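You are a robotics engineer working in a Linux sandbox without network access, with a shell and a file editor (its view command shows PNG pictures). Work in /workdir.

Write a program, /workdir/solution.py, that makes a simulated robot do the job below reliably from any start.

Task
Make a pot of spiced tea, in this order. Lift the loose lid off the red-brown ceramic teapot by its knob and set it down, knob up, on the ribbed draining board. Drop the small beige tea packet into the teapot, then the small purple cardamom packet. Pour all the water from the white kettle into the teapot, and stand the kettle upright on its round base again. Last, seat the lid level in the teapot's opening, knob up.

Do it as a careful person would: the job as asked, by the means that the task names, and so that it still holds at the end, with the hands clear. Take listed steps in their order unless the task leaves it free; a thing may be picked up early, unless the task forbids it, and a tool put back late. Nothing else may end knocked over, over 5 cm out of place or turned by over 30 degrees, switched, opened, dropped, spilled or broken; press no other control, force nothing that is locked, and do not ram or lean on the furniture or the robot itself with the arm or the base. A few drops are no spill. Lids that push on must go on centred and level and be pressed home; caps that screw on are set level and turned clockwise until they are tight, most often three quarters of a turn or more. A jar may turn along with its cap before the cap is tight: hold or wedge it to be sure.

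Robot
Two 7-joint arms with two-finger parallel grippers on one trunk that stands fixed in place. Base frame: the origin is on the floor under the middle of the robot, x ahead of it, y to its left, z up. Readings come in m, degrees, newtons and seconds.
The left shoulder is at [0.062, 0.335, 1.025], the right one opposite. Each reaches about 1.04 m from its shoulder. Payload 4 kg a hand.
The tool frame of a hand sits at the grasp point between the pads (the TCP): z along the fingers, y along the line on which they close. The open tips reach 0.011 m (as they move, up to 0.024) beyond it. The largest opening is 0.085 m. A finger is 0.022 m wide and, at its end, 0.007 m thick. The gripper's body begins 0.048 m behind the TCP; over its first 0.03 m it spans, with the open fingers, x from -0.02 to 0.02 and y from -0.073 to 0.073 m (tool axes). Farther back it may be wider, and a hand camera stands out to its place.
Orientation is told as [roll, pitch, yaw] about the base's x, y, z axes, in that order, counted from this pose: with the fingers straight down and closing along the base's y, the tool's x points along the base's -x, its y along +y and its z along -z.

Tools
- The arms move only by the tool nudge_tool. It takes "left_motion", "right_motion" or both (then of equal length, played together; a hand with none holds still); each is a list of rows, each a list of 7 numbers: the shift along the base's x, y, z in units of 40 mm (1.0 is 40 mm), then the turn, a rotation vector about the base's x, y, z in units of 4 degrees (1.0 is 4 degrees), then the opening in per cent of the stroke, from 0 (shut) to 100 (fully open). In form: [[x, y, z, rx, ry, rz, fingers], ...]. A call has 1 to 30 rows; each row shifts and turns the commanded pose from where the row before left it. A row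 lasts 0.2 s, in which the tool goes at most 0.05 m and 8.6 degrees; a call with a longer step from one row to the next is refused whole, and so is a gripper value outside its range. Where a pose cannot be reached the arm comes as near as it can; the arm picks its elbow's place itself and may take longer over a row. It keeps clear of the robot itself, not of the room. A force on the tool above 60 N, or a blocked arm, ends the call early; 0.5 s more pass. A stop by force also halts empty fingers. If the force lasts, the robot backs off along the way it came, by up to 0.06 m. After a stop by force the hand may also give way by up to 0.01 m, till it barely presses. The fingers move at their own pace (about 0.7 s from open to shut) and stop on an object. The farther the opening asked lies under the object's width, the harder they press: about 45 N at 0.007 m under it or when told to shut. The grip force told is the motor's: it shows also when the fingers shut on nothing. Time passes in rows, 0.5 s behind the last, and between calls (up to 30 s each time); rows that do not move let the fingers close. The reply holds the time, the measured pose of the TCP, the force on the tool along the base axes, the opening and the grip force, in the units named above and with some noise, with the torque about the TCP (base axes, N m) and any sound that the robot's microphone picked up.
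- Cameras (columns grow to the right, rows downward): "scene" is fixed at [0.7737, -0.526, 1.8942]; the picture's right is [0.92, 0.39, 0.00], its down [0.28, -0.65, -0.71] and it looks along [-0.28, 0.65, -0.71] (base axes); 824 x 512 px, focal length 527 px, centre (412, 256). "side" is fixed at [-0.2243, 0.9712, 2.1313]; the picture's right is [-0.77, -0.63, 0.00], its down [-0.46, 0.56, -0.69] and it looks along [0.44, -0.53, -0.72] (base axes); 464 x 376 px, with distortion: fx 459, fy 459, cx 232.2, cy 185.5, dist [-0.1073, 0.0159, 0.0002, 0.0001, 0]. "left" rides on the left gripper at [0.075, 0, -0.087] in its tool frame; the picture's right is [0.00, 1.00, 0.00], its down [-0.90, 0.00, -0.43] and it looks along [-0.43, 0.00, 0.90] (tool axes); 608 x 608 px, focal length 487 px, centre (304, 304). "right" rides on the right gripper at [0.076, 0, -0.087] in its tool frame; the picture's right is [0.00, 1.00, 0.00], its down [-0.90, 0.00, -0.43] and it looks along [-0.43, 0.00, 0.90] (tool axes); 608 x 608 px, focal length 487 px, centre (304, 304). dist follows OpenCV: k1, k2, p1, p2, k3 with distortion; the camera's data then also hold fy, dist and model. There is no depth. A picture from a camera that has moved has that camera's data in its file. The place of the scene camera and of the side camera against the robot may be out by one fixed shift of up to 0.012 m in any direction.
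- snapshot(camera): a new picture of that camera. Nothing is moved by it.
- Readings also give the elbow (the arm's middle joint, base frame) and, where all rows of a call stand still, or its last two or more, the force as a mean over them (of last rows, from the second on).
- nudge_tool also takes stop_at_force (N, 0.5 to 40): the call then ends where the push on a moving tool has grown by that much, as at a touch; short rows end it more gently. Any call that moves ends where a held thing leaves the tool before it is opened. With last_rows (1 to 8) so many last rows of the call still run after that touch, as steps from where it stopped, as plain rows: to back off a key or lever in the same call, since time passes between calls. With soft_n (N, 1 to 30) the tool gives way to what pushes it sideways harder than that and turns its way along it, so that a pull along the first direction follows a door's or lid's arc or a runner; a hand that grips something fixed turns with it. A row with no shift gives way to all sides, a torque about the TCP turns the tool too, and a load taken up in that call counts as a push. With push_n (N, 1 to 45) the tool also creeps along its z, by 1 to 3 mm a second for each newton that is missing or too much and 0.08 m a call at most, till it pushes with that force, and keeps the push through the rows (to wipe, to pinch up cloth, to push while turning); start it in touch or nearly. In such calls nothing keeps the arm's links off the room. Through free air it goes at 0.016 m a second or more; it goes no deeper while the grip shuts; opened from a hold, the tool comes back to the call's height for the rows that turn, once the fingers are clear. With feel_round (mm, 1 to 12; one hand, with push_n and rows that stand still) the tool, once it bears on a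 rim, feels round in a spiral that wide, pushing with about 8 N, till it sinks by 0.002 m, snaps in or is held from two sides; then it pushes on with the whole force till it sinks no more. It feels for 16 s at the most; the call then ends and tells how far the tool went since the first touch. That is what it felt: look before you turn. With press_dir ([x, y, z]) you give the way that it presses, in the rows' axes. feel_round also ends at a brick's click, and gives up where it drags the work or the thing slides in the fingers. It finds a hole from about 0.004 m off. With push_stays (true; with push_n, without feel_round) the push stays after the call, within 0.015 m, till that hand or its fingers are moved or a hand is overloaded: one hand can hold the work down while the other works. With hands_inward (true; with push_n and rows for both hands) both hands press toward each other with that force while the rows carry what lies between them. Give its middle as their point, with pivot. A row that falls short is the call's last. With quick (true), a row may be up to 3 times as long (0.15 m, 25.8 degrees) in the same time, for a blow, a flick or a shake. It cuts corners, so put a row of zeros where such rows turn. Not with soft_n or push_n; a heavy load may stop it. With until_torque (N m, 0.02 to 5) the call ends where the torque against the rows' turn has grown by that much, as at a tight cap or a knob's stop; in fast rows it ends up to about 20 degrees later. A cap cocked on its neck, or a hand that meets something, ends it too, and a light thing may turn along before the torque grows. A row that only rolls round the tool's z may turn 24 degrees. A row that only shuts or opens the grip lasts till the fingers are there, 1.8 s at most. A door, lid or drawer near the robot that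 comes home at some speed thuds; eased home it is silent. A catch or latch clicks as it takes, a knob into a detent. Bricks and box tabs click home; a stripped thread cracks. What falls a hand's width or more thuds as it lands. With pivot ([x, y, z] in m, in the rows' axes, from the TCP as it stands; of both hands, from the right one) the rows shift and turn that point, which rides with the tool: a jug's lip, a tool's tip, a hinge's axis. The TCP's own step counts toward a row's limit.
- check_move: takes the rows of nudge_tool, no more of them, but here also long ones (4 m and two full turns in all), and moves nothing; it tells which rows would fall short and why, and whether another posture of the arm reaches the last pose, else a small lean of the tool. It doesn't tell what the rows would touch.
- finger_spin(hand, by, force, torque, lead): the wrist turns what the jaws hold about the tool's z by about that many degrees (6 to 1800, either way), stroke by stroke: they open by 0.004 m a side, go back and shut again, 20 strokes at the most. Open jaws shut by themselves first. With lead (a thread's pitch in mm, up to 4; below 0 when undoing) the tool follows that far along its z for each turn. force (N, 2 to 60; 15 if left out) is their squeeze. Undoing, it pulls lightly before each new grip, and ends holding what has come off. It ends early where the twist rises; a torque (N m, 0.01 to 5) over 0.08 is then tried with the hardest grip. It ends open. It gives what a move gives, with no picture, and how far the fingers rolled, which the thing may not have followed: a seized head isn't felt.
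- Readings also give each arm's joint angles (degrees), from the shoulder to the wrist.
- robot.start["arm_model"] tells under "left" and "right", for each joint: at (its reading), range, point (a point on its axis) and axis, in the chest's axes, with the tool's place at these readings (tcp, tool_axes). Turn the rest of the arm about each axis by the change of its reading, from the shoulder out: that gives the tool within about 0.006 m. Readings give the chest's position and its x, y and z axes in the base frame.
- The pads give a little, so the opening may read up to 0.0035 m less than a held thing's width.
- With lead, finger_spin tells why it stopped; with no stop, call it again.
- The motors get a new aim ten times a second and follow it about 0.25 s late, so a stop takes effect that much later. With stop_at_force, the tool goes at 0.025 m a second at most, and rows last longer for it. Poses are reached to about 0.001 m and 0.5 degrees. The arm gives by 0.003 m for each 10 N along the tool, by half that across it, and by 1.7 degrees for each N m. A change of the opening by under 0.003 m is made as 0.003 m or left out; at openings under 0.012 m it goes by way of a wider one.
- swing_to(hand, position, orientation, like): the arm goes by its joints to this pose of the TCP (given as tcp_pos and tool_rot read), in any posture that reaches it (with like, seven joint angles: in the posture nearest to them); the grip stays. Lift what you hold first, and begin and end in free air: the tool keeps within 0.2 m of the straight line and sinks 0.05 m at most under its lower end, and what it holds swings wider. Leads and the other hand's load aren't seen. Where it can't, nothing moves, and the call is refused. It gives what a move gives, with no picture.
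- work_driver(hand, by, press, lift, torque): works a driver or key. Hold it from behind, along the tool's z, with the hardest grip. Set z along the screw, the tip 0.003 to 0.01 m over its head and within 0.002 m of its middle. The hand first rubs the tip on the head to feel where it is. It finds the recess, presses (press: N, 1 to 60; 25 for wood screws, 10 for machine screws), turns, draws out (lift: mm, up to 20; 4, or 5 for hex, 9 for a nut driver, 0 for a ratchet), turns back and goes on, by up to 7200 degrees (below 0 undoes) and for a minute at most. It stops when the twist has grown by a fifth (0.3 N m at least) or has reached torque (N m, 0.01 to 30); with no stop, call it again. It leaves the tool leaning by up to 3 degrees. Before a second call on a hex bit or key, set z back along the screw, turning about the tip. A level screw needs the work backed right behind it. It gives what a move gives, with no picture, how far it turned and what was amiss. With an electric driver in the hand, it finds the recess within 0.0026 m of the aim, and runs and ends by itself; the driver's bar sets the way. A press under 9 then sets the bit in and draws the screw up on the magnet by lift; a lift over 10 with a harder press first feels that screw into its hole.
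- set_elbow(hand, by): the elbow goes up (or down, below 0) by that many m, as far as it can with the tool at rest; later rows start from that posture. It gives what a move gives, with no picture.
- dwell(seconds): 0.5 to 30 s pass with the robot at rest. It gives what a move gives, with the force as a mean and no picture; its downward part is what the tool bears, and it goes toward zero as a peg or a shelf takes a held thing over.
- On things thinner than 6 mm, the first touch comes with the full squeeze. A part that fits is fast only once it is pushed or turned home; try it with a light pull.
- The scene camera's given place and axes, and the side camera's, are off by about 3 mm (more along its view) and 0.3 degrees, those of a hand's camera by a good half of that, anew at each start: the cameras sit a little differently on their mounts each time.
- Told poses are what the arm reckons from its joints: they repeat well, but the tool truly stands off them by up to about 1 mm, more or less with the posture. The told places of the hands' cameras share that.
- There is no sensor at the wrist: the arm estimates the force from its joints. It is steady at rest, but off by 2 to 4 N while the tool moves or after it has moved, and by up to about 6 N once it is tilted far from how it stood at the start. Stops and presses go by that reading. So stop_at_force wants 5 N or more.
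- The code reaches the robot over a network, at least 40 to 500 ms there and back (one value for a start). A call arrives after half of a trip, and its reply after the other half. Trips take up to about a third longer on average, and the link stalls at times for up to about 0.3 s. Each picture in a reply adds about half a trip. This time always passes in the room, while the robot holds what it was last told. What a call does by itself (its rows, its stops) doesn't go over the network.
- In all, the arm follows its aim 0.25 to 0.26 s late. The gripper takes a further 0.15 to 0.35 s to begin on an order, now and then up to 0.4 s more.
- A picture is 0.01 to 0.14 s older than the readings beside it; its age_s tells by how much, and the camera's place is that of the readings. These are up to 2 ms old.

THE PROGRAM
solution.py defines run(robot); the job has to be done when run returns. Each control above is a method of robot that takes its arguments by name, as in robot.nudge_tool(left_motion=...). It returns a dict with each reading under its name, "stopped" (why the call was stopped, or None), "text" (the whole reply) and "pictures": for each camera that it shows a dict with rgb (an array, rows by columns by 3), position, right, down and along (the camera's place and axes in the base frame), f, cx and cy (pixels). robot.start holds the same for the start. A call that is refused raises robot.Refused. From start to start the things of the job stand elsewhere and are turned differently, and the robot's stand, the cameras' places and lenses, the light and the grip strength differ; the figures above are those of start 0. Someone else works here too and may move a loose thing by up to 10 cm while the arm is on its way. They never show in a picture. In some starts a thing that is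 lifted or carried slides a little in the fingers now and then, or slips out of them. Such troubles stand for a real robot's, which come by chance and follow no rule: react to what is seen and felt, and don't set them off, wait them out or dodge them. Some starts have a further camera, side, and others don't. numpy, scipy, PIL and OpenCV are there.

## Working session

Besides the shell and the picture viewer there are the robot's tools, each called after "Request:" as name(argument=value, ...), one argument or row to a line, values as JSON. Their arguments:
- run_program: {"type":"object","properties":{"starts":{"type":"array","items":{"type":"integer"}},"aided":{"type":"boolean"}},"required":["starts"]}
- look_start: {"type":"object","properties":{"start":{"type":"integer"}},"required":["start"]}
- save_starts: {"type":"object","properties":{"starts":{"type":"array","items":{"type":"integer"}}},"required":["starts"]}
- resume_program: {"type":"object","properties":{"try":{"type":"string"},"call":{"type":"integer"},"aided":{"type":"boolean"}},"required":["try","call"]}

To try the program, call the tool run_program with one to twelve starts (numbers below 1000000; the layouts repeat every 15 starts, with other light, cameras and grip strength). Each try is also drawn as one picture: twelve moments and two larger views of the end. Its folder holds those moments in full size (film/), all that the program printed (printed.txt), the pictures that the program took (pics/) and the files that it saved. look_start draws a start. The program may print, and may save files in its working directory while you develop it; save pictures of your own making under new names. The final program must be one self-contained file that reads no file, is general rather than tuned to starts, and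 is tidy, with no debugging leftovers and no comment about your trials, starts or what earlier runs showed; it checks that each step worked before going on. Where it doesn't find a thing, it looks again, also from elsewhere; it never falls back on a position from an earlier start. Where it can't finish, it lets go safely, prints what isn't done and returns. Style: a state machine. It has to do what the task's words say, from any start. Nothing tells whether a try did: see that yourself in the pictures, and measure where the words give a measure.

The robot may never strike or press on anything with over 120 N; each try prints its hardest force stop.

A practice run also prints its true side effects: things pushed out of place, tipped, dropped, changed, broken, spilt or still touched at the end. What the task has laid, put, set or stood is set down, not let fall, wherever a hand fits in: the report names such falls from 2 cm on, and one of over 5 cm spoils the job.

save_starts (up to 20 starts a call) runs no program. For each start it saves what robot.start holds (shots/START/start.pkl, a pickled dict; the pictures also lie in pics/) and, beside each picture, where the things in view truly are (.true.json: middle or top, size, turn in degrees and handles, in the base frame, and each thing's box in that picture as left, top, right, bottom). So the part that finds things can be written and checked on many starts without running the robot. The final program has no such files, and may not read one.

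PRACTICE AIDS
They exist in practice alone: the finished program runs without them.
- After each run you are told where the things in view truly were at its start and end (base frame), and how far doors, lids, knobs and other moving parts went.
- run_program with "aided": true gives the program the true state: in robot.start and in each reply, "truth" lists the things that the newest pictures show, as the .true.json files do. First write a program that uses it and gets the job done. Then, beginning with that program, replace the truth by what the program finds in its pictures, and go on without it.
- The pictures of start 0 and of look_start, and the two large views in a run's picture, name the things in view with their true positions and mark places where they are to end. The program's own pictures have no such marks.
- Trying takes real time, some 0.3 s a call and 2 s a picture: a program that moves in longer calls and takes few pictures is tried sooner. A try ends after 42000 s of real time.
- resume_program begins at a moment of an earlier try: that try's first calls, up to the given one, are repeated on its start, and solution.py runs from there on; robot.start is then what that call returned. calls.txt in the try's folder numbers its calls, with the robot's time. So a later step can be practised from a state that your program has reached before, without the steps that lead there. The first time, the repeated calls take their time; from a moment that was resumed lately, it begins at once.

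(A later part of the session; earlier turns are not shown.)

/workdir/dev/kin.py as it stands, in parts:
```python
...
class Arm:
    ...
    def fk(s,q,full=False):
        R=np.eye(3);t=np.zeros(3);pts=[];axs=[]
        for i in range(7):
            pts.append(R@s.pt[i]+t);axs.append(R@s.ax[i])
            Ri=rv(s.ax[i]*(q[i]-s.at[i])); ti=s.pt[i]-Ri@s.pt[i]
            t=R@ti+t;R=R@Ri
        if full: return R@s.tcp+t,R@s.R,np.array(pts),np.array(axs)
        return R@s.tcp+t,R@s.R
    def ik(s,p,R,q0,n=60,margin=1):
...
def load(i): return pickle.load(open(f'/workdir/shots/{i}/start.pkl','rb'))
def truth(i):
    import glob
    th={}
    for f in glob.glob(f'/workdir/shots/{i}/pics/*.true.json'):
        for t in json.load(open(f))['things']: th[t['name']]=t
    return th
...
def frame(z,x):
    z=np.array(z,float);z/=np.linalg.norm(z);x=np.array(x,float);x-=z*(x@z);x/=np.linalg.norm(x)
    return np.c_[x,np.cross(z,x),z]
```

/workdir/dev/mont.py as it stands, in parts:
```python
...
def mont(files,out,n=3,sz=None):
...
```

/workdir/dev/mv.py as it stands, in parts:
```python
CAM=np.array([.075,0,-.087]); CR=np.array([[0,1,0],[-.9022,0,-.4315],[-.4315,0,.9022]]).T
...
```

```bash
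cd /workdir && ls && ls dev runs && cat dev/kin.py dev/mv.py build.sh
```

```text
build.sh
dev
e1.py
e2.py
e3.py
e4.py
e5.py
pics
runs
shots
solution.py
start0
t1.py
t2.py
t3.py
t4.py
t5.py
t_list.py
v
dev:
kin.py
mont.py
mv.py
rect.py

runs:
002_start0
003_start0
004_start0
005_start0
006_start0
007_start0
import numpy as np, pickle, json
from scipy.spatial.transform import Rotation as Rot
from scipy.optimize import least_squares
R0=np.diag([-1.,1,-1])
def rpy2R(rpy): return Rot.from_euler('xyz',rpy,degrees=True).as_matrix()@R0
def R2rpy(R): return Rot.from_matrix(R@R0).as_euler('xyz',degrees=True)
def rv(v): return Rot.from_rotvec(np.radians(v)).as_matrix()
class Arm:
    def __init__(s,start,hand='left'):
        m=start['arm_model'][hand]; c=np.array(start['chest position'])
        s.at=np.array(m['at']); s.rng=np.array(m['range']); s.pt=np.array(m['point'])+c
        s.ax=np.array(m['axis']); s.ax/=np.linalg.norm(s.ax,axis=1)[:,None]
        s.tcp=np.array(m['tcp'])+c; s.R=Rot.from_matrix(np.array(m['tool_axes']).T).as_matrix()
    def fk(s,q,full=False):
        R=np.eye(3);t=np.zeros(3);pts=[];axs=[]
        for i in range(7):
            pts.append(R@s.pt[i]+t);axs.append(R@s.ax[i])
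            Ri=rv(s.ax[i]*(q[i]-s.at[i])); ti=s.pt[i]-Ri@s.pt[i]
            t=R@ti+t;R=R@Ri
        if full: return R@s.tcp+t,R@s.R,np.array(pts),np.array(axs)
        return R@s.tcp+t,R@s.R
    def ik(s,p,R,q0,n=60,margin=1):
        q=np.array(q0,float)
        for it in range(n):
            P,Rr,pts,axs=s.fk(q,True)
            e=np.r_[p-P,0.3*Rot.from_matrix(R@Rr.T).as_rotvec()]
            if np.linalg.norm(e)<2e-5: break
            J=np.vstack([np.cross(axs,P-pts).T,0.3*axs.T])
            free=np.ones(7,bool)
            for _ in range(3):
                Jf=J*free
                dq=np.degrees(Jf.T@np.linalg.solve(Jf@Jf.T+1e-4*np.eye(6),e))
                m=np.abs(dq).max()
                if m>15: dq*=15/m
                bad=((q+dq<s.rng[:,0]+margin)&(dq<0))|((q+dq>s.rng[:,1]-margin)&(dq>0))
                if not bad.any(): break
                free&=~bad
            q=np.clip(q+dq,s.rng[:,0]+margin,s.rng[:,1]-margin)
        return q,np.linalg.norm(e)
def load(i): return pickle.load(open(f'/workdir/shots/{i}/start.pkl','rb'))
def truth(i):
    import glob
    th={}
    for f in glob.glob(f'/workdir/shots/{i}/pics/*.true.json'):
        for t in json.load(open(f))['things']: th[t['name']]=t
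    return th
def proj(c,P):
    d=np.asarray(P,float)-np.array(c['position'])
    z=d@np.array(c['along']); x=d@np.array(c['right'])/z; y=d@np.array(c['down'])/z
    if 'dist' in c:
        k=c['dist']; r2=x*x+y*y; g=1+k[0]*r2+k[1]*r2*r2; x=x*g;y=y*g
    return np.stack([c['cx']+c['f']*x,c['cy']+c.get('fy',c['f'])*y],-1)
def ray(c,uv):
    uv=np.asarray(uv,float)
    x=(uv[...,0]-c['cx'])/c['f'];y=(uv[...,1]-c['cy'])/c.get('fy',c['f'])
    if 'dist' in c:
        k=c['dist'];x0,y0=x,y
        for _ in range(8):
            r2=x*x+y*y; g=1+k[0]*r2+k[1]*r2*r2; x=x0/g;y=y0/g
    d=x[...,None]*np.array(c['right'])+y[...,None]*np.array(c['down'])+np.array(c['along'])
    return d/np.linalg.norm(d,axis=-1,keepdims=True)
def onz(c,uv,z):
    d=ray(c,uv);p=np.array(c['position']); return p+d*((z-p[2])/d[...,2])[...,None]
def tri(obs):
    A=np.zeros((3,3));b=np.zeros(3)
    for c,uv in obs:
        d=ray(c,uv);M=np.eye(3)-np.outer(d,d);A+=M;b+=M@np.array(c['position'])
    P=np.linalg.solve(A,b)
    return P,[np.linalg.norm(proj(c,P)-uv).round(1) for c,uv in obs]
def frame(z,x):
    z=np.array(z,float);z/=np.linalg.norm(z);x=np.array(x,float);x-=z*(x@z);x/=np.linalg.norm(x)
    return np.c_[x,np.cross(z,x),z]
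CAM=np.array([.075,0,-.087]); CR=np.array([[0,1,0],[-.9022,0,-.4315],[-.4315,0,.9022]]).T
def lookpose(c,t,up):
    al=np.array(t,float)-c; al/=np.linalg.norm(al); dn=np.array([0,0,-up],float); dn-=al*(dn@al); dn/=np.linalg.norm(dn)
    Rc=np.c_[np.cross(dn,al),dn,al]; R=Rc@CR.T; R=Rot.from_matrix(R).as_matrix()
    return np.array(c)-R@CAM,R
np.set_printoptions(precision=4,suppress=True,linewidth=200)
class M:
    def __init__(s,robot,hand='left'):
        s.r=robot;s.h=hand;s.last=robot.start;s.op=min(100,robot.start[hand+'_width']/.00085);s.n=0
    @property
    def p(s): return np.array(s.last[s.h+'_tcp_pos'])
    @property
    def R(s): return rpy2R(s.last[s.h+'_tool_rot'])
    @property
    def q(s): return np.array(s.last[s.h+'_joint angles'])
    def show(s,tag=''):
        l=s.last;h=s.h
        print(tag,'t',l['time_s'],'p',l[h+'_tcp_pos'],l[h+'_tool_rot'],'F',l[h+'_contact_force'],'T',l[h+'_wrist_torque'],'w',l[h+'_width'],l[h+'_grip_force'],'q',l[h+'_joint angles'],'stop',l['stopped'],list(l.get('pictures',{})),[k for k in l if 'sound' in k or 'hear' in k],flush=True)
    def rows(s,rows,tag='',**kw):
        for i in range(0,len(rows),30):
            s.last=s.r.nudge_tool(**{s.h+'_motion':[list(map(float,r)) for r in rows[i:i+30]]},**kw); s.show(tag)
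            if s.last['stopped']: break
        return s.last
    def go(s,p=None,R=None,op=None,v=.035,w=7,tag='',**kw):
        p=s.p if p is None else np.array(p,float); R=s.R if R is None else R
        if op is not None: s.op=op
        d=p-s.p; r=Rot.from_matrix(R@s.R.T).as_rotvec(degrees=True)
        n=int(max(1,np.ceil(np.linalg.norm(d)/v),np.ceil(np.linalg.norm(r)/w)))
        return s.rows([[*(d/n/.04),*(r/n/4),s.op]]*n,tag,**kw)
    def grip(s,op,n=1,tag='grip'):
        s.op=op; return s.rows([[0,0,0,0,0,0,op]]*n,tag)
    def snap(s,cam,name):
        r=s.r.snapshot(camera=cam); c=r['pictures'][cam]
        pickle.dump(dict(c,reply={k:v for k,v in r.items() if k!='pictures'}),open(f'{name}.pkl','wb'))
        return c
def Rk(psi,th): return rv([0,0,psi+180])@rv([0,-th,0])
LIP=np.array([-.081,0,.194])
def gR(phi,up=1,yaw=0):
    f=np.radians(phi); return rv([0,0,yaw])@frame([0,np.cos(f),-np.sin(f)],[0,0,up])
def T(m,name,cam='scene',save=None):
    r=m.r.snapshot(camera=cam)
    if save: pickle.dump(dict(r['pictures'][cam],reply={k:v for k,v in r.items() if k!='pictures'}),open(f'{save}.pkl','wb'))
    for t in r.get('truth',[]):
        if t['name']==name: return t
def swing(m,p,R,like,tag='swing'):
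    m.last=m.r.swing_to(hand=m.h,position=list(map(float,p)),orientation=list(map(float,R2rpy(R))),like=list(map(float,like))); m.show(tag)
#!/bin/bash
cat dev/kin.py dev/mv.py $1 > solution.py
```

```bash
cd /workdir && cat dev/rect.py dev/mont.py; for f in e3.py e4.py e5.py; do echo "#### $f"; cat $f 2>/dev/null || cat dev/$f; done
```

```text
import cv2,numpy as np,pickle
from kin import *
def L(f): return pickle.load(open(f,'rb'))
def rectify(c,O,U,V,ur,vr,res=.0003,grid=.01,gain=1):
    u=np.arange(ur[0],ur[1],res);v=np.arange(vr[1],vr[0],-res)
    P=np.array(O)+u[None,:,None]*np.array(U)+v[:,None,None]*np.array(V)
    uv=(proj(c,P)-.5).astype(np.float32)
    im=cv2.remap(c['rgb'],uv[...,0],uv[...,1],cv2.INTER_CUBIC)
    im=np.clip(im*float(gain),0,255).astype(np.uint8)
    if grid:
        o=im.copy()
        for k in range(int(np.ceil(ur[0]/grid)),int(ur[1]/grid)+1):
            x=int(round((k*grid-ur[0])/res)); cv2.line(o,(x,0),(x,len(v)),(0,255,255) if k%5 else (255,255,0),1)
        for k in range(int(np.ceil(vr[0]/grid)),int(vr[1]/grid)+1):
            y=int(round((vr[1]-k*grid)/res)); cv2.line(o,(0,y),(len(u),y),(0,255,255) if k%5 else (255,255,0),1)
        im=cv2.addWeighted(im,.75,o,.25,0)
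        for k in range(int(np.ceil(ur[0]/grid)),int(ur[1]/grid)+1):
            if k%2==0: cv2.putText(im,'%d'%round(k*grid*1000),(int((k*grid-ur[0])/res),12),0,.4,(255,255,0))
        for k in range(int(np.ceil(vr[0]/grid)),int(vr[1]/grid)+1):
            if k%2==0: cv2.putText(im,'%d'%round(k*grid*1000),(0,int((vr[1]-k*grid)/res)),0,.4,(255,255,0))
    return im
import sys,pickle,numpy as np
from PIL import Image,ImageDraw
def img(f): return Image.fromarray(pickle.load(open(f,'rb'))['rgb']) if f.endswith('.pkl') else Image.open(f).convert('RGB')
def mont(files,out,n=3,sz=None):
    ims=[img(f) if isinstance(f,str) else (Image.fromarray(f) if isinstance(f,np.ndarray) else f) for f in files]
    if sz: ims=[i.resize((sz,int(i.height*sz/i.width)),Image.LANCZOS) for i in ims]
    w=max(i.width for i in ims);h=max(i.height for i in ims)
    W=Image.new('RGB',(w*min(n,len(ims)),h*((len(ims)+n-1)//n)))
    for k,i in enumerate(ims):
        W.paste(i,(k%n*w,k//n*h))
        if isinstance(files[k],str): ImageDraw.Draw(W).text((k%n*w+3,k//n*h+3),files[k].split('/')[-1],fill=(255,255,0))
    W.save(out)
if __name__=='__main__': mont(sys.argv[3:],'/workdir/v/m.png',int(sys.argv[1]),int(sys.argv[2]) or None)
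#### e3.py
def run(robot):
    m=M(robot);r=M(robot,'right');A=Arm(robot.start)
    Tp=np.array([.396,.494,1.0])
    # right camera as observer
    p,R=lookpose((.42,.10,1.12),(.396,.494,1.02),-1)
    r.go((.37,-.2,1.22),rpy2R((0,0,40)));r.go((.40,0,1.22),rpy2R((0,-20,90)));r.go(p,R,tag='obs');r.snap('right','r0')
    p,R=lookpose((.42,.22,1.07),(.396,.494,1.02),-1)
    r.go(p,R,tag='obs');r.snap('right','r1')
    p,R=lookpose((.42,.0,1.12),(.396,.494,1.02),-1)
    r.go(p,R,tag='obs')
    m.last=r.last
    m.go((.396,.494,1.22),rpy2R((0,0,30)),op=50);m.snap('left','l0')
    m.go((.396,.494,1.12),rpy2R((0,0,30)));m.snap('left','l1')
    m.go((.396,.494,1.065),rpy2R((0,0,30)));m.snap('left','l2');r.snap('right','r2')
    m.go((.396,.494,1.062),rpy2R((0,0,30)));m.grip(0,3);m.snap('left','l3');r.snap('right','r3')
    m.go((.396,.494,1.12),rpy2R((0,0,30)),v=.01);m.snap('left','l4');r.snap('right','r4');print(T(m,'teapot lid'))
    m.go((.396,.35,1.10),rpy2R((0,0,30)),v=.02);m.snap('left','l5');r.snap('right','r5');print(T(m,'teapot lid'))
    r.last=m.last
    r.go((.37,-.2,1.22),rpy2R((0,0,40)));r.go((.37,-.335,1.2),rpy2R((0,0,0)))
    m.go((.53,.1,1.05),rpy2R((0,0,30)));m.snap('left','l6')
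    m.go((.53,.1,.975),rpy2R((0,0,30)));m.snap('left','l7')
    m.go((.53,.1,.94),rpy2R((0,0,30)),v=.002,stop_at_force=5);m.snap('left','l8');print(T(m,'teapot lid'))
    m.grip(50,3);m.go((.53,.1,1.05),rpy2R((0,0,30)));m.snap('left','l9');print(T(m,'teapot lid'))
    m.go((.396,.494,1.15),rpy2R((0,0,30)),op=100);m.snap('left','l10')
    m.go((.396,.494,1.08),rpy2R((0,20,30)),op=100);m.snap('left','l11')
#### e4.py
def run(robot):
    m=M(robot);A=Arm(load(0));r=M(robot,'right')
    G=np.array([.123,0,.135]);O=np.array([.674,.651,.926]);g=gR(30)
    R=Rk(120,0)@g;p=O+Rk(120,0)@G
    q,e=A.ik(p-R[:,2]*.10,R,[-30,35,-40,100,100,35,-90]);print(q,e)
    m.go((.42,.35,1.25),rpy2R((0,-20,90)),op=60)
    swing(m,p-R[:,2]*.10,R,q)
    m.go(p+R[:,2]*.004,R,v=.02,tag='in')
    m.grip(0,3)
    def K(o,Rr,**kw): m.go(o+Rr@(G+g[:,2]*.004),Rr@g,**kw)
    K(O+[0,0,.04],Rk(120,0),v=.01,tag='lift');m.snap('left','h0')
    K(O+[-.1,-.08,.14],Rk(120,0),v=.02,tag='out')
    psi=80;d=np.array([np.cos(np.radians(psi)),np.sin(np.radians(psi)),0]);tp=np.array([.396,.494,1.029])
    def at(th,h,b): R=Rk(psi,th); return tp+[0,0,h]-b*d-R@LIP,R
    for th,h,b in ((15,.23,.04),(30,.17,.03),(45,.115,.02),(55,.08,.015),(60,.068,.015)):
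        K(*at(th,h,b),v=.02,w=3,tag=f'th{th}')
    print(T(m,'kettle'))
    pp,RR=lookpose((.15,.12,1.12),(.396,.47,1.05),-1)
    r.last=m.last;r.go((.25,-.2,1.2),rpy2R((0,0,0)));r.go(pp,RR,tag='obs');r.snap('right','o60');m.snap('side','sd60');m.snap('scene','sc60');m.snap('left','h60')
#### e5.py
H=[.068,.035,.012,.003,.003];B=.008;RATE=3.
def run(robot):
    robot.start.update(robot.dwell(seconds=.5))
    m=M(robot);m.op=0
    G=np.array([.123,0,.135]);g=rv([0,-3,0])@gR(30)
    psi=80;d=np.array([np.cos(np.radians(psi)),np.sin(np.radians(psi)),0]);tp=np.array([.396,.494,1.029])+[.004,.004,-.004]
    def at(th): R=Rk(psi,th); return tp+[0,0,np.interp(th,[60,70,80,90,110],H)]-B*d-R@LIP,R
    def tool(th): o,R=at(th); return o+R@(G+g[:,2]*.004),R@g
    def tilt(a,b,rate):
        p,R=m.p,m.R;rows=[]
        for th in np.linspace(a,b,int(abs(b-a)/rate/.2)+1)[1:]:
            p1,R1=tool(th);rows.append([*((p1-p)/.04),*(Rot.from_matrix(R1@R.T).as_rotvec(degrees=True)/4),0]);p,R=p1,R1
        m.rows(rows,f'th{b}')
    m.go(*tool(70),v=.005,w=1)
    for a,b in ((70,85),(85,95),(95,108)):
        tilt(a,b,RATE)
        t=T(m,'kettle','side',f'sd{b:03d}');print('    ',t and (t['centre'],t['tilt']), at(b)[0]+at(b)[1]@[.028,0,.098]-[.004,.004,-.004])
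    robot.dwell(seconds=3)
    tilt(108,70,15);T(m,'kettle','side',f'sd200')
```

```bash
cd /workdir && python3 - <<'E'
import sys; sys.path.insert(0,'dev')
from kin import *
from mont import mont
for i in range(15):
    s=load(i); t=truth(i)
    print(i,list(s['pictures']), 'L',s['left_tcp_pos'],s['left_tool_rot'],'R',s['right_tcp_pos'],s['right_tool_rot'])
    for n in t:
        if any(k in n for k in ('teapot','packet','kettle','board')) and i<3: print('    ',n,{k:v for k,v in t[n].items() if k not in('name','box')})
mont([load(i)['pictures']['scene']['rgb'] for i in range(12)],'v/m.png',3,620)
E
```

```text
0 ['scene', 'right', 'left', 'side'] L [0.2603, 0.2707, 1.2762] [-0.1, -0.2, -0.2] R [0.3734, -0.3355, 1.1296] [0.0, 0.0, 0.0]
     teapot lid {'centre': [0.396, 0.494, 1.039], 'size': [0.086, 0.086, 0.04], 'yaw': 90.0, 'tilt': 0, 'foot_top_z': [1.019, 1.059], 'handles': [[0.396, 0.494, 1.055]]}
     draining board {'top': [0.5, 0.085, 0.918], 'size': [0.38, 0.33], 'yaw': 0.0}
     assam packet {'centre': [0.426, 0.003, 0.925], 'size': [0.05, 0.058, 0.014], 'yaw': 58.0, 'tilt': 0, 'foot_top_z': [0.918, 0.932]}
     teapot {'centre': [0.396, 0.49, 0.969], 'size': [0.253, 0.14, 0.119], 'yaw': 90.0, 'tilt': 0, 'foot_top_z': [0.91, 1.029], 'handles': [[0.395, 0.611, 0.978]]}
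     cardamom packet {'centre': [0.372, 0.168, 0.925], 'size': [0.05, 0.058, 0.014], 'yaw': -114.0, 'tilt': 0, 'foot_top_z': [0.918, 0.932]}
     kettle {'centre': [0.69, 0.623, 1.024], 'size': [0.219, 0.156, 0.196], 'yaw': -60.0, 'tilt': 0, 'foot_top_z': [0.926, 1.122], 'handles': [[0.737, 0.542, 1.039]]}
1 ['scene', 'right', 'left', 'side'] L [0.3003, 0.3482, 1.2769] [0.0, 0.0, 0.0] R [0.3736, -0.3353, 1.1294] [0.0, 0.0, 0.0]
     teapot lid {'centre': [0.463, 0.46, 1.039], 'size': [0.086, 0.086, 0.04], 'yaw': -37.0, 'tilt': 0, 'foot_top_z': [1.019, 1.059], 'handles': [[0.463, 0.46, 1.055]]}
     draining board {'top': [0.6, 0.135, 0.918], 'size': [0.38, 0.33], 'yaw': 0.0}
     assam packet {'centre': [0.711, 0.218, 0.925], 'size': [0.05, 0.058, 0.014], 'yaw': 161.0, 'tilt': 0, 'foot_top_z': [0.918, 0.932]}
     teapot {'centre': [0.46, 0.462, 0.969], 'size': [0.253, 0.14, 0.119], 'yaw': -37.0, 'tilt': 0, 'foot_top_z': [0.91, 1.029], 'handles': [[0.557, 0.39, 0.978]]}
     cardamom packet {'centre': [0.612, 0.12, 0.925], 'size': [0.05, 0.058, 0.014], 'yaw': -77.0, 'tilt': 0, 'foot_top_z': [0.918, 0.932]}
     kettle {'centre': [0.79, 0.673, 1.024], 'size': [0.219, 0.156, 0.196], 'yaw': -60.0, 'tilt': 0, 'foot_top_z': [0.926, 1.122], 'handles': [[0.837, 0.592, 1.039]]}
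2 ['scene', 'right', 'left', 'side'] L [0.3661, 0.4013, 1.277] [0.0, 0.0, 0.0] R [0.3732, -0.336, 1.1289] [0.0, 0.1, 0.0]
     teapot lid {'centre': [0.464, 0.401, 1.039], 'size': [0.086, 0.086, 0.04], 'yaw': -3.0, 'tilt': 0, 'foot_top_z': [1.019, 1.059], 'handles': [[0.464, 0.401, 1.055]]}
     draining board {'top': [0.6, 0.035, 0.918], 'size': [0.38, 0.33], 'yaw': 0.0}
     assam packet {'centre': [0.729, -0.063, 0.925], 'size': [0.05, 0.058, 0.014], 'yaw': -123.0, 'tilt': 0, 'foot_top_z': [0.918, 0.932]}
     teapot {'centre': [0.46, 0.401, 0.969], 'size': [0.253, 0.14, 0.119], 'yaw': -3.0, 'tilt': 0, 'foot_top_z': [0.91, 1.029], 'handles': [[0.581, 0.395, 0.978]]}
     cardamom packet {'centre': [0.439, -0.074, 0.925], 'size': [0.05, 0.058, 0.014], 'yaw': 157.0, 'tilt': 0, 'foot_top_z': [0.918, 0.932]}
     kettle {'centre': [0.79, 0.573, 1.024], 'size': [0.219, 0.156, 0.196], 'yaw': -60.0, 'tilt': 0, 'foot_top_z': [0.926, 1.122], 'handles': [[0.837, 0.492, 1.039]]}
3 ['scene', 'right', 'left', 'side'] L [0.2785, 0.3661, 1.2766] [0.0, -0.1, -0.1] R [0.3734, -0.3356, 1.1295] [0.0, 0.0, 0.0]
4 ['scene', 'right', 'left', 'side'] L [0.2933, 0.3533, 1.2763] [-0.2, 0.2, 0.0] R [0.3737, -0.3352, 1.1292] [0.0, 0.0, 0.0]
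5 ['scene', 'right', 'left', 'side'] L [0.2782, 0.3663, 1.277] [0.0, -0.1, 0.0] R [0.3736, -0.3353, 1.1293] [0.0, 0.0, 0.0]
6 ['scene', 'right', 'left', 'side'] L [0.2885, 0.3583, 1.2767] [0.0, 0.0, 0.0] R [0.3736, -0.3352, 1.1294] [0.0, 0.0, 0.0]
7 ['scene', 'right', 'left', 'side'] L [0.3129, 0.4452, 1.277] [0.1, -0.1, -0.1] R [0.3739, -0.3357, 1.1292] [0.1, 0.0, -0.1]
8 ['scene', 'right', 'left', 'side'] L [0.3228, 0.4374, 1.2767] [0.0, 0.0, 0.1] R [0.374, -0.3355, 1.1294] [0.1, 0.0, -0.1]
9 ['scene', 'right', 'left', 'side'] L [0.2926, 0.3556, 1.2766] [-0.1, 0.1, 0.0] R [0.3737, -0.3353, 1.1293] [0.0, 0.0, 0.0]
10 ['scene', 'right', 'left', 'side'] L [0.302, 0.3468, 1.2768] [0.0, 0.2, 0.0] R [0.3743, -0.3359, 1.1289] [0.1, -0.1, -0.1]
11 ['scene', 'right', 'left', 'side'] L [0.2951, 0.3519, 1.2772] [0.0, 0.0, -0.1] R [0.3737, -0.3355, 1.1294] [0.0, 0.0, 0.0]
12 ['scene', 'right', 'left', 'side'] L [0.2777, 0.3662, 1.2767] [0.0, -0.1, 0.0] R [0.373, -0.3354, 1.1291] [0.0, 0.1, 0.0]
13 ['scene', 'right', 'left', 'side'] L [0.2946, 0.353, 1.2766] [0.0, 0.0, 0.0] R [0.3735, -0.3352, 1.1293] [0.0, 0.0, 0.0]
14 ['scene', 'right', 'left', 'side'] L [0.2598, 0.2726, 1.2757] [0.0, -0.2, 0.0] R [0.3735, -0.3362, 1.1289] [-0.1, 0.0, -0.1]
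```

View /workdir/v/m.png

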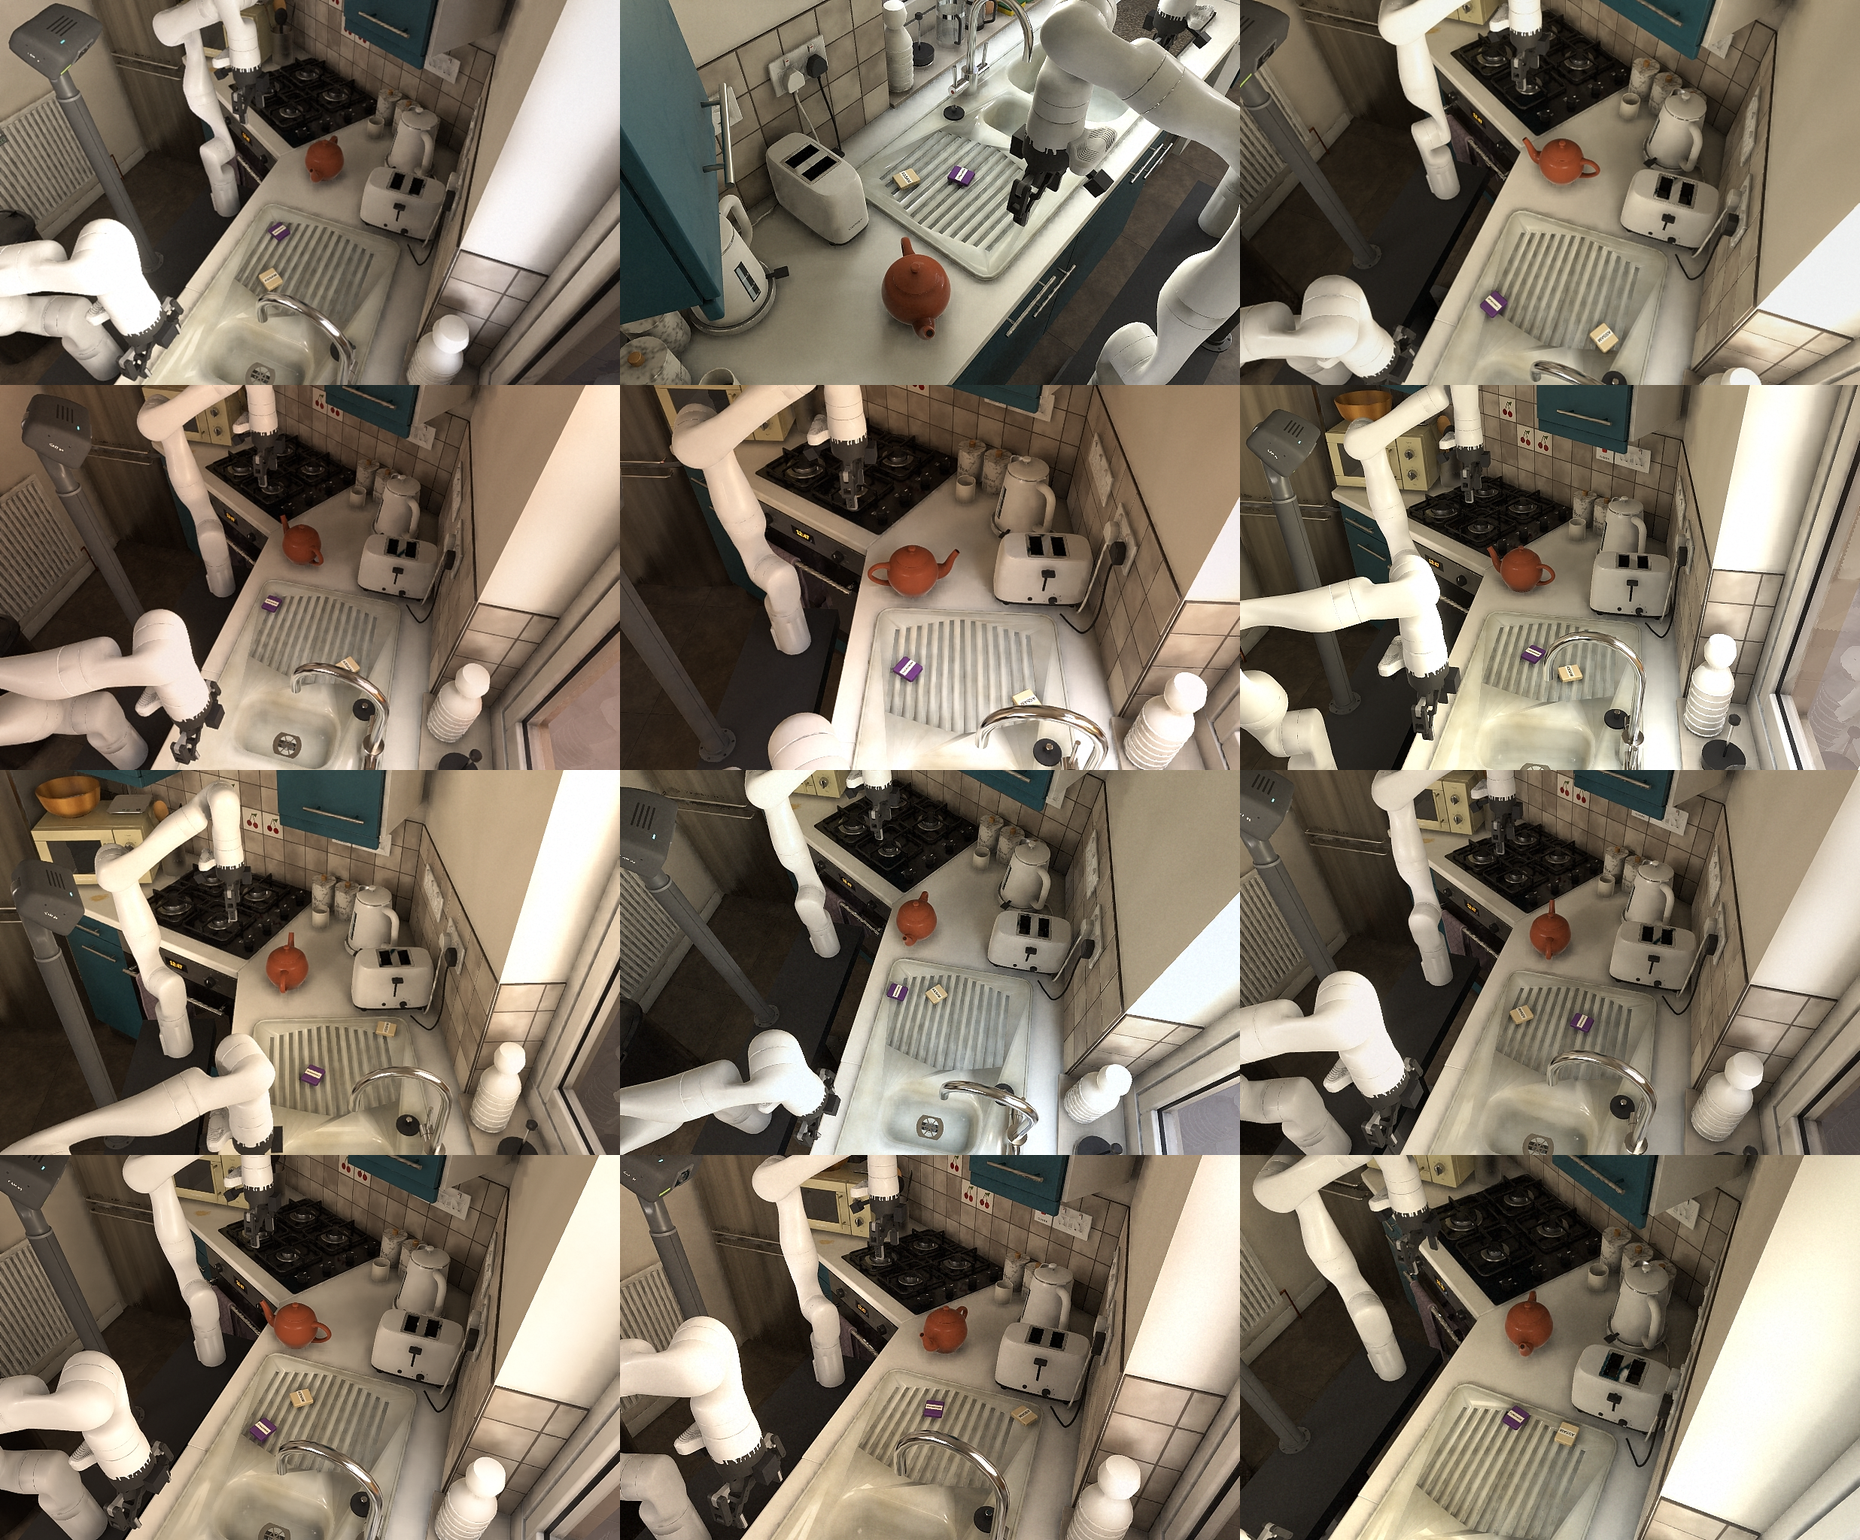

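```bash
cd /workdir && cat > t6.py <<'E'
import sys; sys.path.insert(0,'dev')
from kin import *
exec(open('dev/mv.py').read())
s=load(0);A=Arm(s);print(A.rng.T)
def tool(az,lean):
    a=np.radians(az);l=np.radians(lean);d=np.array([np.cos(a),np.sin(a),0]);up=np.array([0,0,1.])
    return frame(d*np.sin(l)-up*np.cos(l),d*np.cos(l)+up*np.sin(l))
def show(tag,p,R,q0=[0,20,0,90,0,70,0]):
    q,e=A.ik(np.array(p),R,q0,n=200);P,_,pts,_=A.fk(q,True)
    print(tag,np.round(p,3),q.round(0),'e%.4f'%e,'elbow',pts[3].round(2))
for c,az,l in [((.45,.42,1.36),0,25),((.45,.42,1.36),45,25),((.45,.42,1.36),90,25),((.55,.1,1.36),0,25),((.55,.1,1.36),-30,25),((.5,.45,1.3),40,65),((.55,.5,1.22),40,70),((.55,.35,1.3),70,65),((.45,.55,1.25),20,70)]:
    R=tool(az,l);show(f'cam {c} {az} {l}',np.array(c)-R@CAM,R)
for p in [(.35,.35,1.07),(.49,.5,1.07),(.35,.5,1.07),(.35,.35,1.2)]:
    for az,l in [(0,0),(90,0),(-90,0),(90,70),(120,70),(-90,-45),(0,-45),(-45,-45)]:
        show(f'pot {az} {l}',p,tool(az,l),[0,20,0,90,0,70,0] if l!=70 else [-36,19,-39,107,95,33,-101])
E
python3 t6.py; python3 dev/mont.py 4 450 runs/004_start0/l{0,1,2,4,6,7,9,10}.pkl
```

```text
[[-175. -126. -175.    2. -175. -117. -175.]
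 [ 175.  126.  175.  145.  175.  117.  175.]]
cam (0.45, 0.42, 1.36) 0 25 [0.419 0.42  1.249] [-11.  -8.   8.  82.  -7.  83.  19.] e0.0000 elbow [0.   0.32 1.44]
cam (0.45, 0.42, 1.36) 45 25 [0.428 0.398 1.249] [  7.  -4.   2.  78.  19.  89. -47.] e0.0000 elbow [0.03 0.34 1.44]
cam (0.45, 0.42, 1.36) 90 25 [0.45  0.389 1.249] [ 18.  13.  12.  59.  24. 109. -89.] e0.0000 elbow [0.15 0.3  1.43]
cam (0.55, 0.1, 1.36) 0 25 [0.519 0.1   1.249] [ 28.  14. -10.  58.  17.  88. -35.] e0.0000 elbow [0.15 0.29 1.43]
cam (0.55, 0.1, 1.36) -30 25 [0.523 0.116 1.249] [ 14.  11. -12.  62.   0.  82.   5.] e0.0000 elbow [0.14 0.32 1.44]
cam (0.5, 0.45, 1.3) 40 65 [0.536 0.48  1.195] [ -3.  -4.  -9. 116.  76.  42. -96.] e0.0000 elbow [0.03 0.33 1.44]
cam (0.55, 0.5, 1.22) 40 70 [0.593 0.536 1.12 ] [   8.   11.   14.  122.  116.   35. -137.] e0.0000 elbow [0.14 0.32 1.44]
cam (0.55, 0.35, 1.3) 70 65 [0.566 0.394 1.195] [  33.   22.   11.   85.   61.   85. -106.] e0.0000 elbow [0.19 0.25 1.42]
cam (0.45, 0.55, 1.25) 20 70 [0.503 0.569 1.15 ] [ 41. -19.  66. 133. -11. -15.  27.] e0.0000 elbow [-0.03  0.42  1.43]
pot 0 0 [0.35 0.35 1.07] [ -3.  -2.   1. 104.   0.  78.   4.] e0.0000 elbow [0.04 0.33 1.45]
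pot 90 0 [0.35 0.35 1.07] [  7.  -3.  10. 105.   0.  78. -86.] e0.0000 elbow [0.04 0.34 1.45]
pot -90 0 [0.35 0.35 1.07] [-13.  -2.  -9. 104.  -0.  78.  95.] e0.0000 elbow [0.04 0.33 1.45]
pot 90 70 [0.35 0.35 1.07] [  23.   28.  -27.  110.   47.  110. -158.] e0.0000 elbow [0.24 0.26 1.4 ]
pot 120 70 [0.35 0.35 1.07] [  34.   36.   10.   92.   32.  112. -148.] e0.0000 elbow [0.27 0.2  1.37]
pot -90 -45 [0.35 0.35 1.07] [ 20.  11. -17. 108.  37.  93.  44.] e0.0000 elbow [0.14 0.31 1.44]
pot 0 -45 [0.35 0.35 1.07] [  3.  30.   9.  80.   0. 115.   7.] e0.0058 elbow [0.27 0.32 1.39]
pot -45 -45 [0.35 0.35 1.07] [ 11.  25.  -8.  88.  22. 109.  25.] e0.0000 elbow [0.23 0.3  1.41]
pot 0 0 [0.49 0.5  1.07] [-18.  21.   5.  76.  -2.  83.  23.] e0.0000 elbow [0.2  0.38 1.42]
pot 90 0 [0.49 0.5  1.07] [ -7.  21.  22.  77.  -8.  84. -61.] e0.0000 elbow [0.21 0.35 1.42]
pot -90 0 [0.49 0.5  1.07] [-30.  22. -12.  76.   5.  83. 108.] e0.0000 elbow [0.19 0.41 1.42]
pot 90 70 [0.49 0.5  1.07] [  -5.   35.  -31.  101.   74.  102. -140.] e0.0000 elbow [0.3  0.36 1.37]
pot 120 70 [0.49 0.5  1.07] [   3.   46.  -10.   71.   57.  115. -134.] e0.0000 elbow [0.36 0.32 1.32]
pot -90 -45 [0.49 0.5  1.07] [ 1. 21. -8. 94. 48. 79. 66.] e0.0000 elbow [0.21 0.33 1.42]
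pot 0 -45 [0.49 0.5  1.07] [ -5.  43.  19.  54.   7. 115.  26.] e0.0682 elbow [0.35 0.36 1.33]
pot -45 -45 [0.49 0.5  1.07] [ -2.  41.  -1.  59.  34. 111.  50.] e0.0000 elbow [0.33 0.34 1.34]
pot 0 0 [0.35 0.5  1.07] [-22.   4.   9.  98.  -1.  78.  31.] e0.0000 elbow [0.08 0.35 1.44]
pot 90 0 [0.35 0.5  1.07] [-11.   4.  21.  99.  -1.  78. -58.] e0.0000 elbow [0.09 0.34 1.44]
pot -90 0 [0.35 0.5  1.07] [-32.   4.  -1.  98.   0.  78. 121.] e0.0000 elbow [0.08 0.35 1.44]
pot 90 70 [0.35 0.5  1.07] [  -8.   22.  -39.  125.   63.  100. -153.] e0.0000 elbow [0.21 0.36 1.42]
pot 120 70 [0.35 0.5  1.07] [  -0.   31.  -15.  102.   50.  108. -150.] e0.0000 elbow [0.28 0.34 1.38]
pot -90 -45 [0.35 0.5  1.07] [  1.   3.  -9. 117.  46.  76.  62.] e0.0000 elbow [0.08 0.34 1.45]
pot 0 -45 [0.35 0.5  1.07] [ -7.  34.  20.  73.   9. 115.  29.] e0.0000 elbow [0.3  0.37 1.37]
pot -45 -45 [0.35 0.5  1.07] [-4. 22. -2. 92. 32. 99. 42.] e0.0000 elbow [0.22 0.35 1.42]
pot 0 0 [0.35 0.35 1.2 ] [ -3.  -2.   1.  81.   0. 102.   4.] e0.0000 elbow [0.04 0.33 1.45]
pot 90 0 [0.35 0.35 1.2 ] [  6.  -3.   9.  81.   0. 102. -86.] e0.0000 elbow [0.04 0.34 1.45]
pot -90 0 [0.35 0.35 1.2 ] [-11.  -2.  -7.  80.  -0. 102.  95.] e0.0000 elbow [0.04 0.33 1.45]
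pot 90 70 [0.35 0.35 1.2 ] [  54.   15.   14.   99.   49.  114. -128.] e0.0000 elbow [0.13 0.24 1.43]
pot 120 70 [0.35 0.35 1.2 ] [  64.   38.   66.   81.   29.  113. -108.] e0.0000 elbow [0.18 0.09 1.35]
pot -90 -45 [0.35 0.35 1.2 ] [ 18.   6. -18.  89.  39. 111.  59.] e0.0000 elbow [0.1  0.32 1.44]
pot 0 -45 [0.35 0.35 1.2 ] [ 27.  18.  40.  81.  -1. 115.  16.] e0.1017 elbow [0.18 0.28 1.42]
pot -45 -45 [0.35 0.35 1.2 ] [ 63.  37.  88.  74.   8. 115.  77.] e0.0233 elbow [0.19 0.11 1.36]
```

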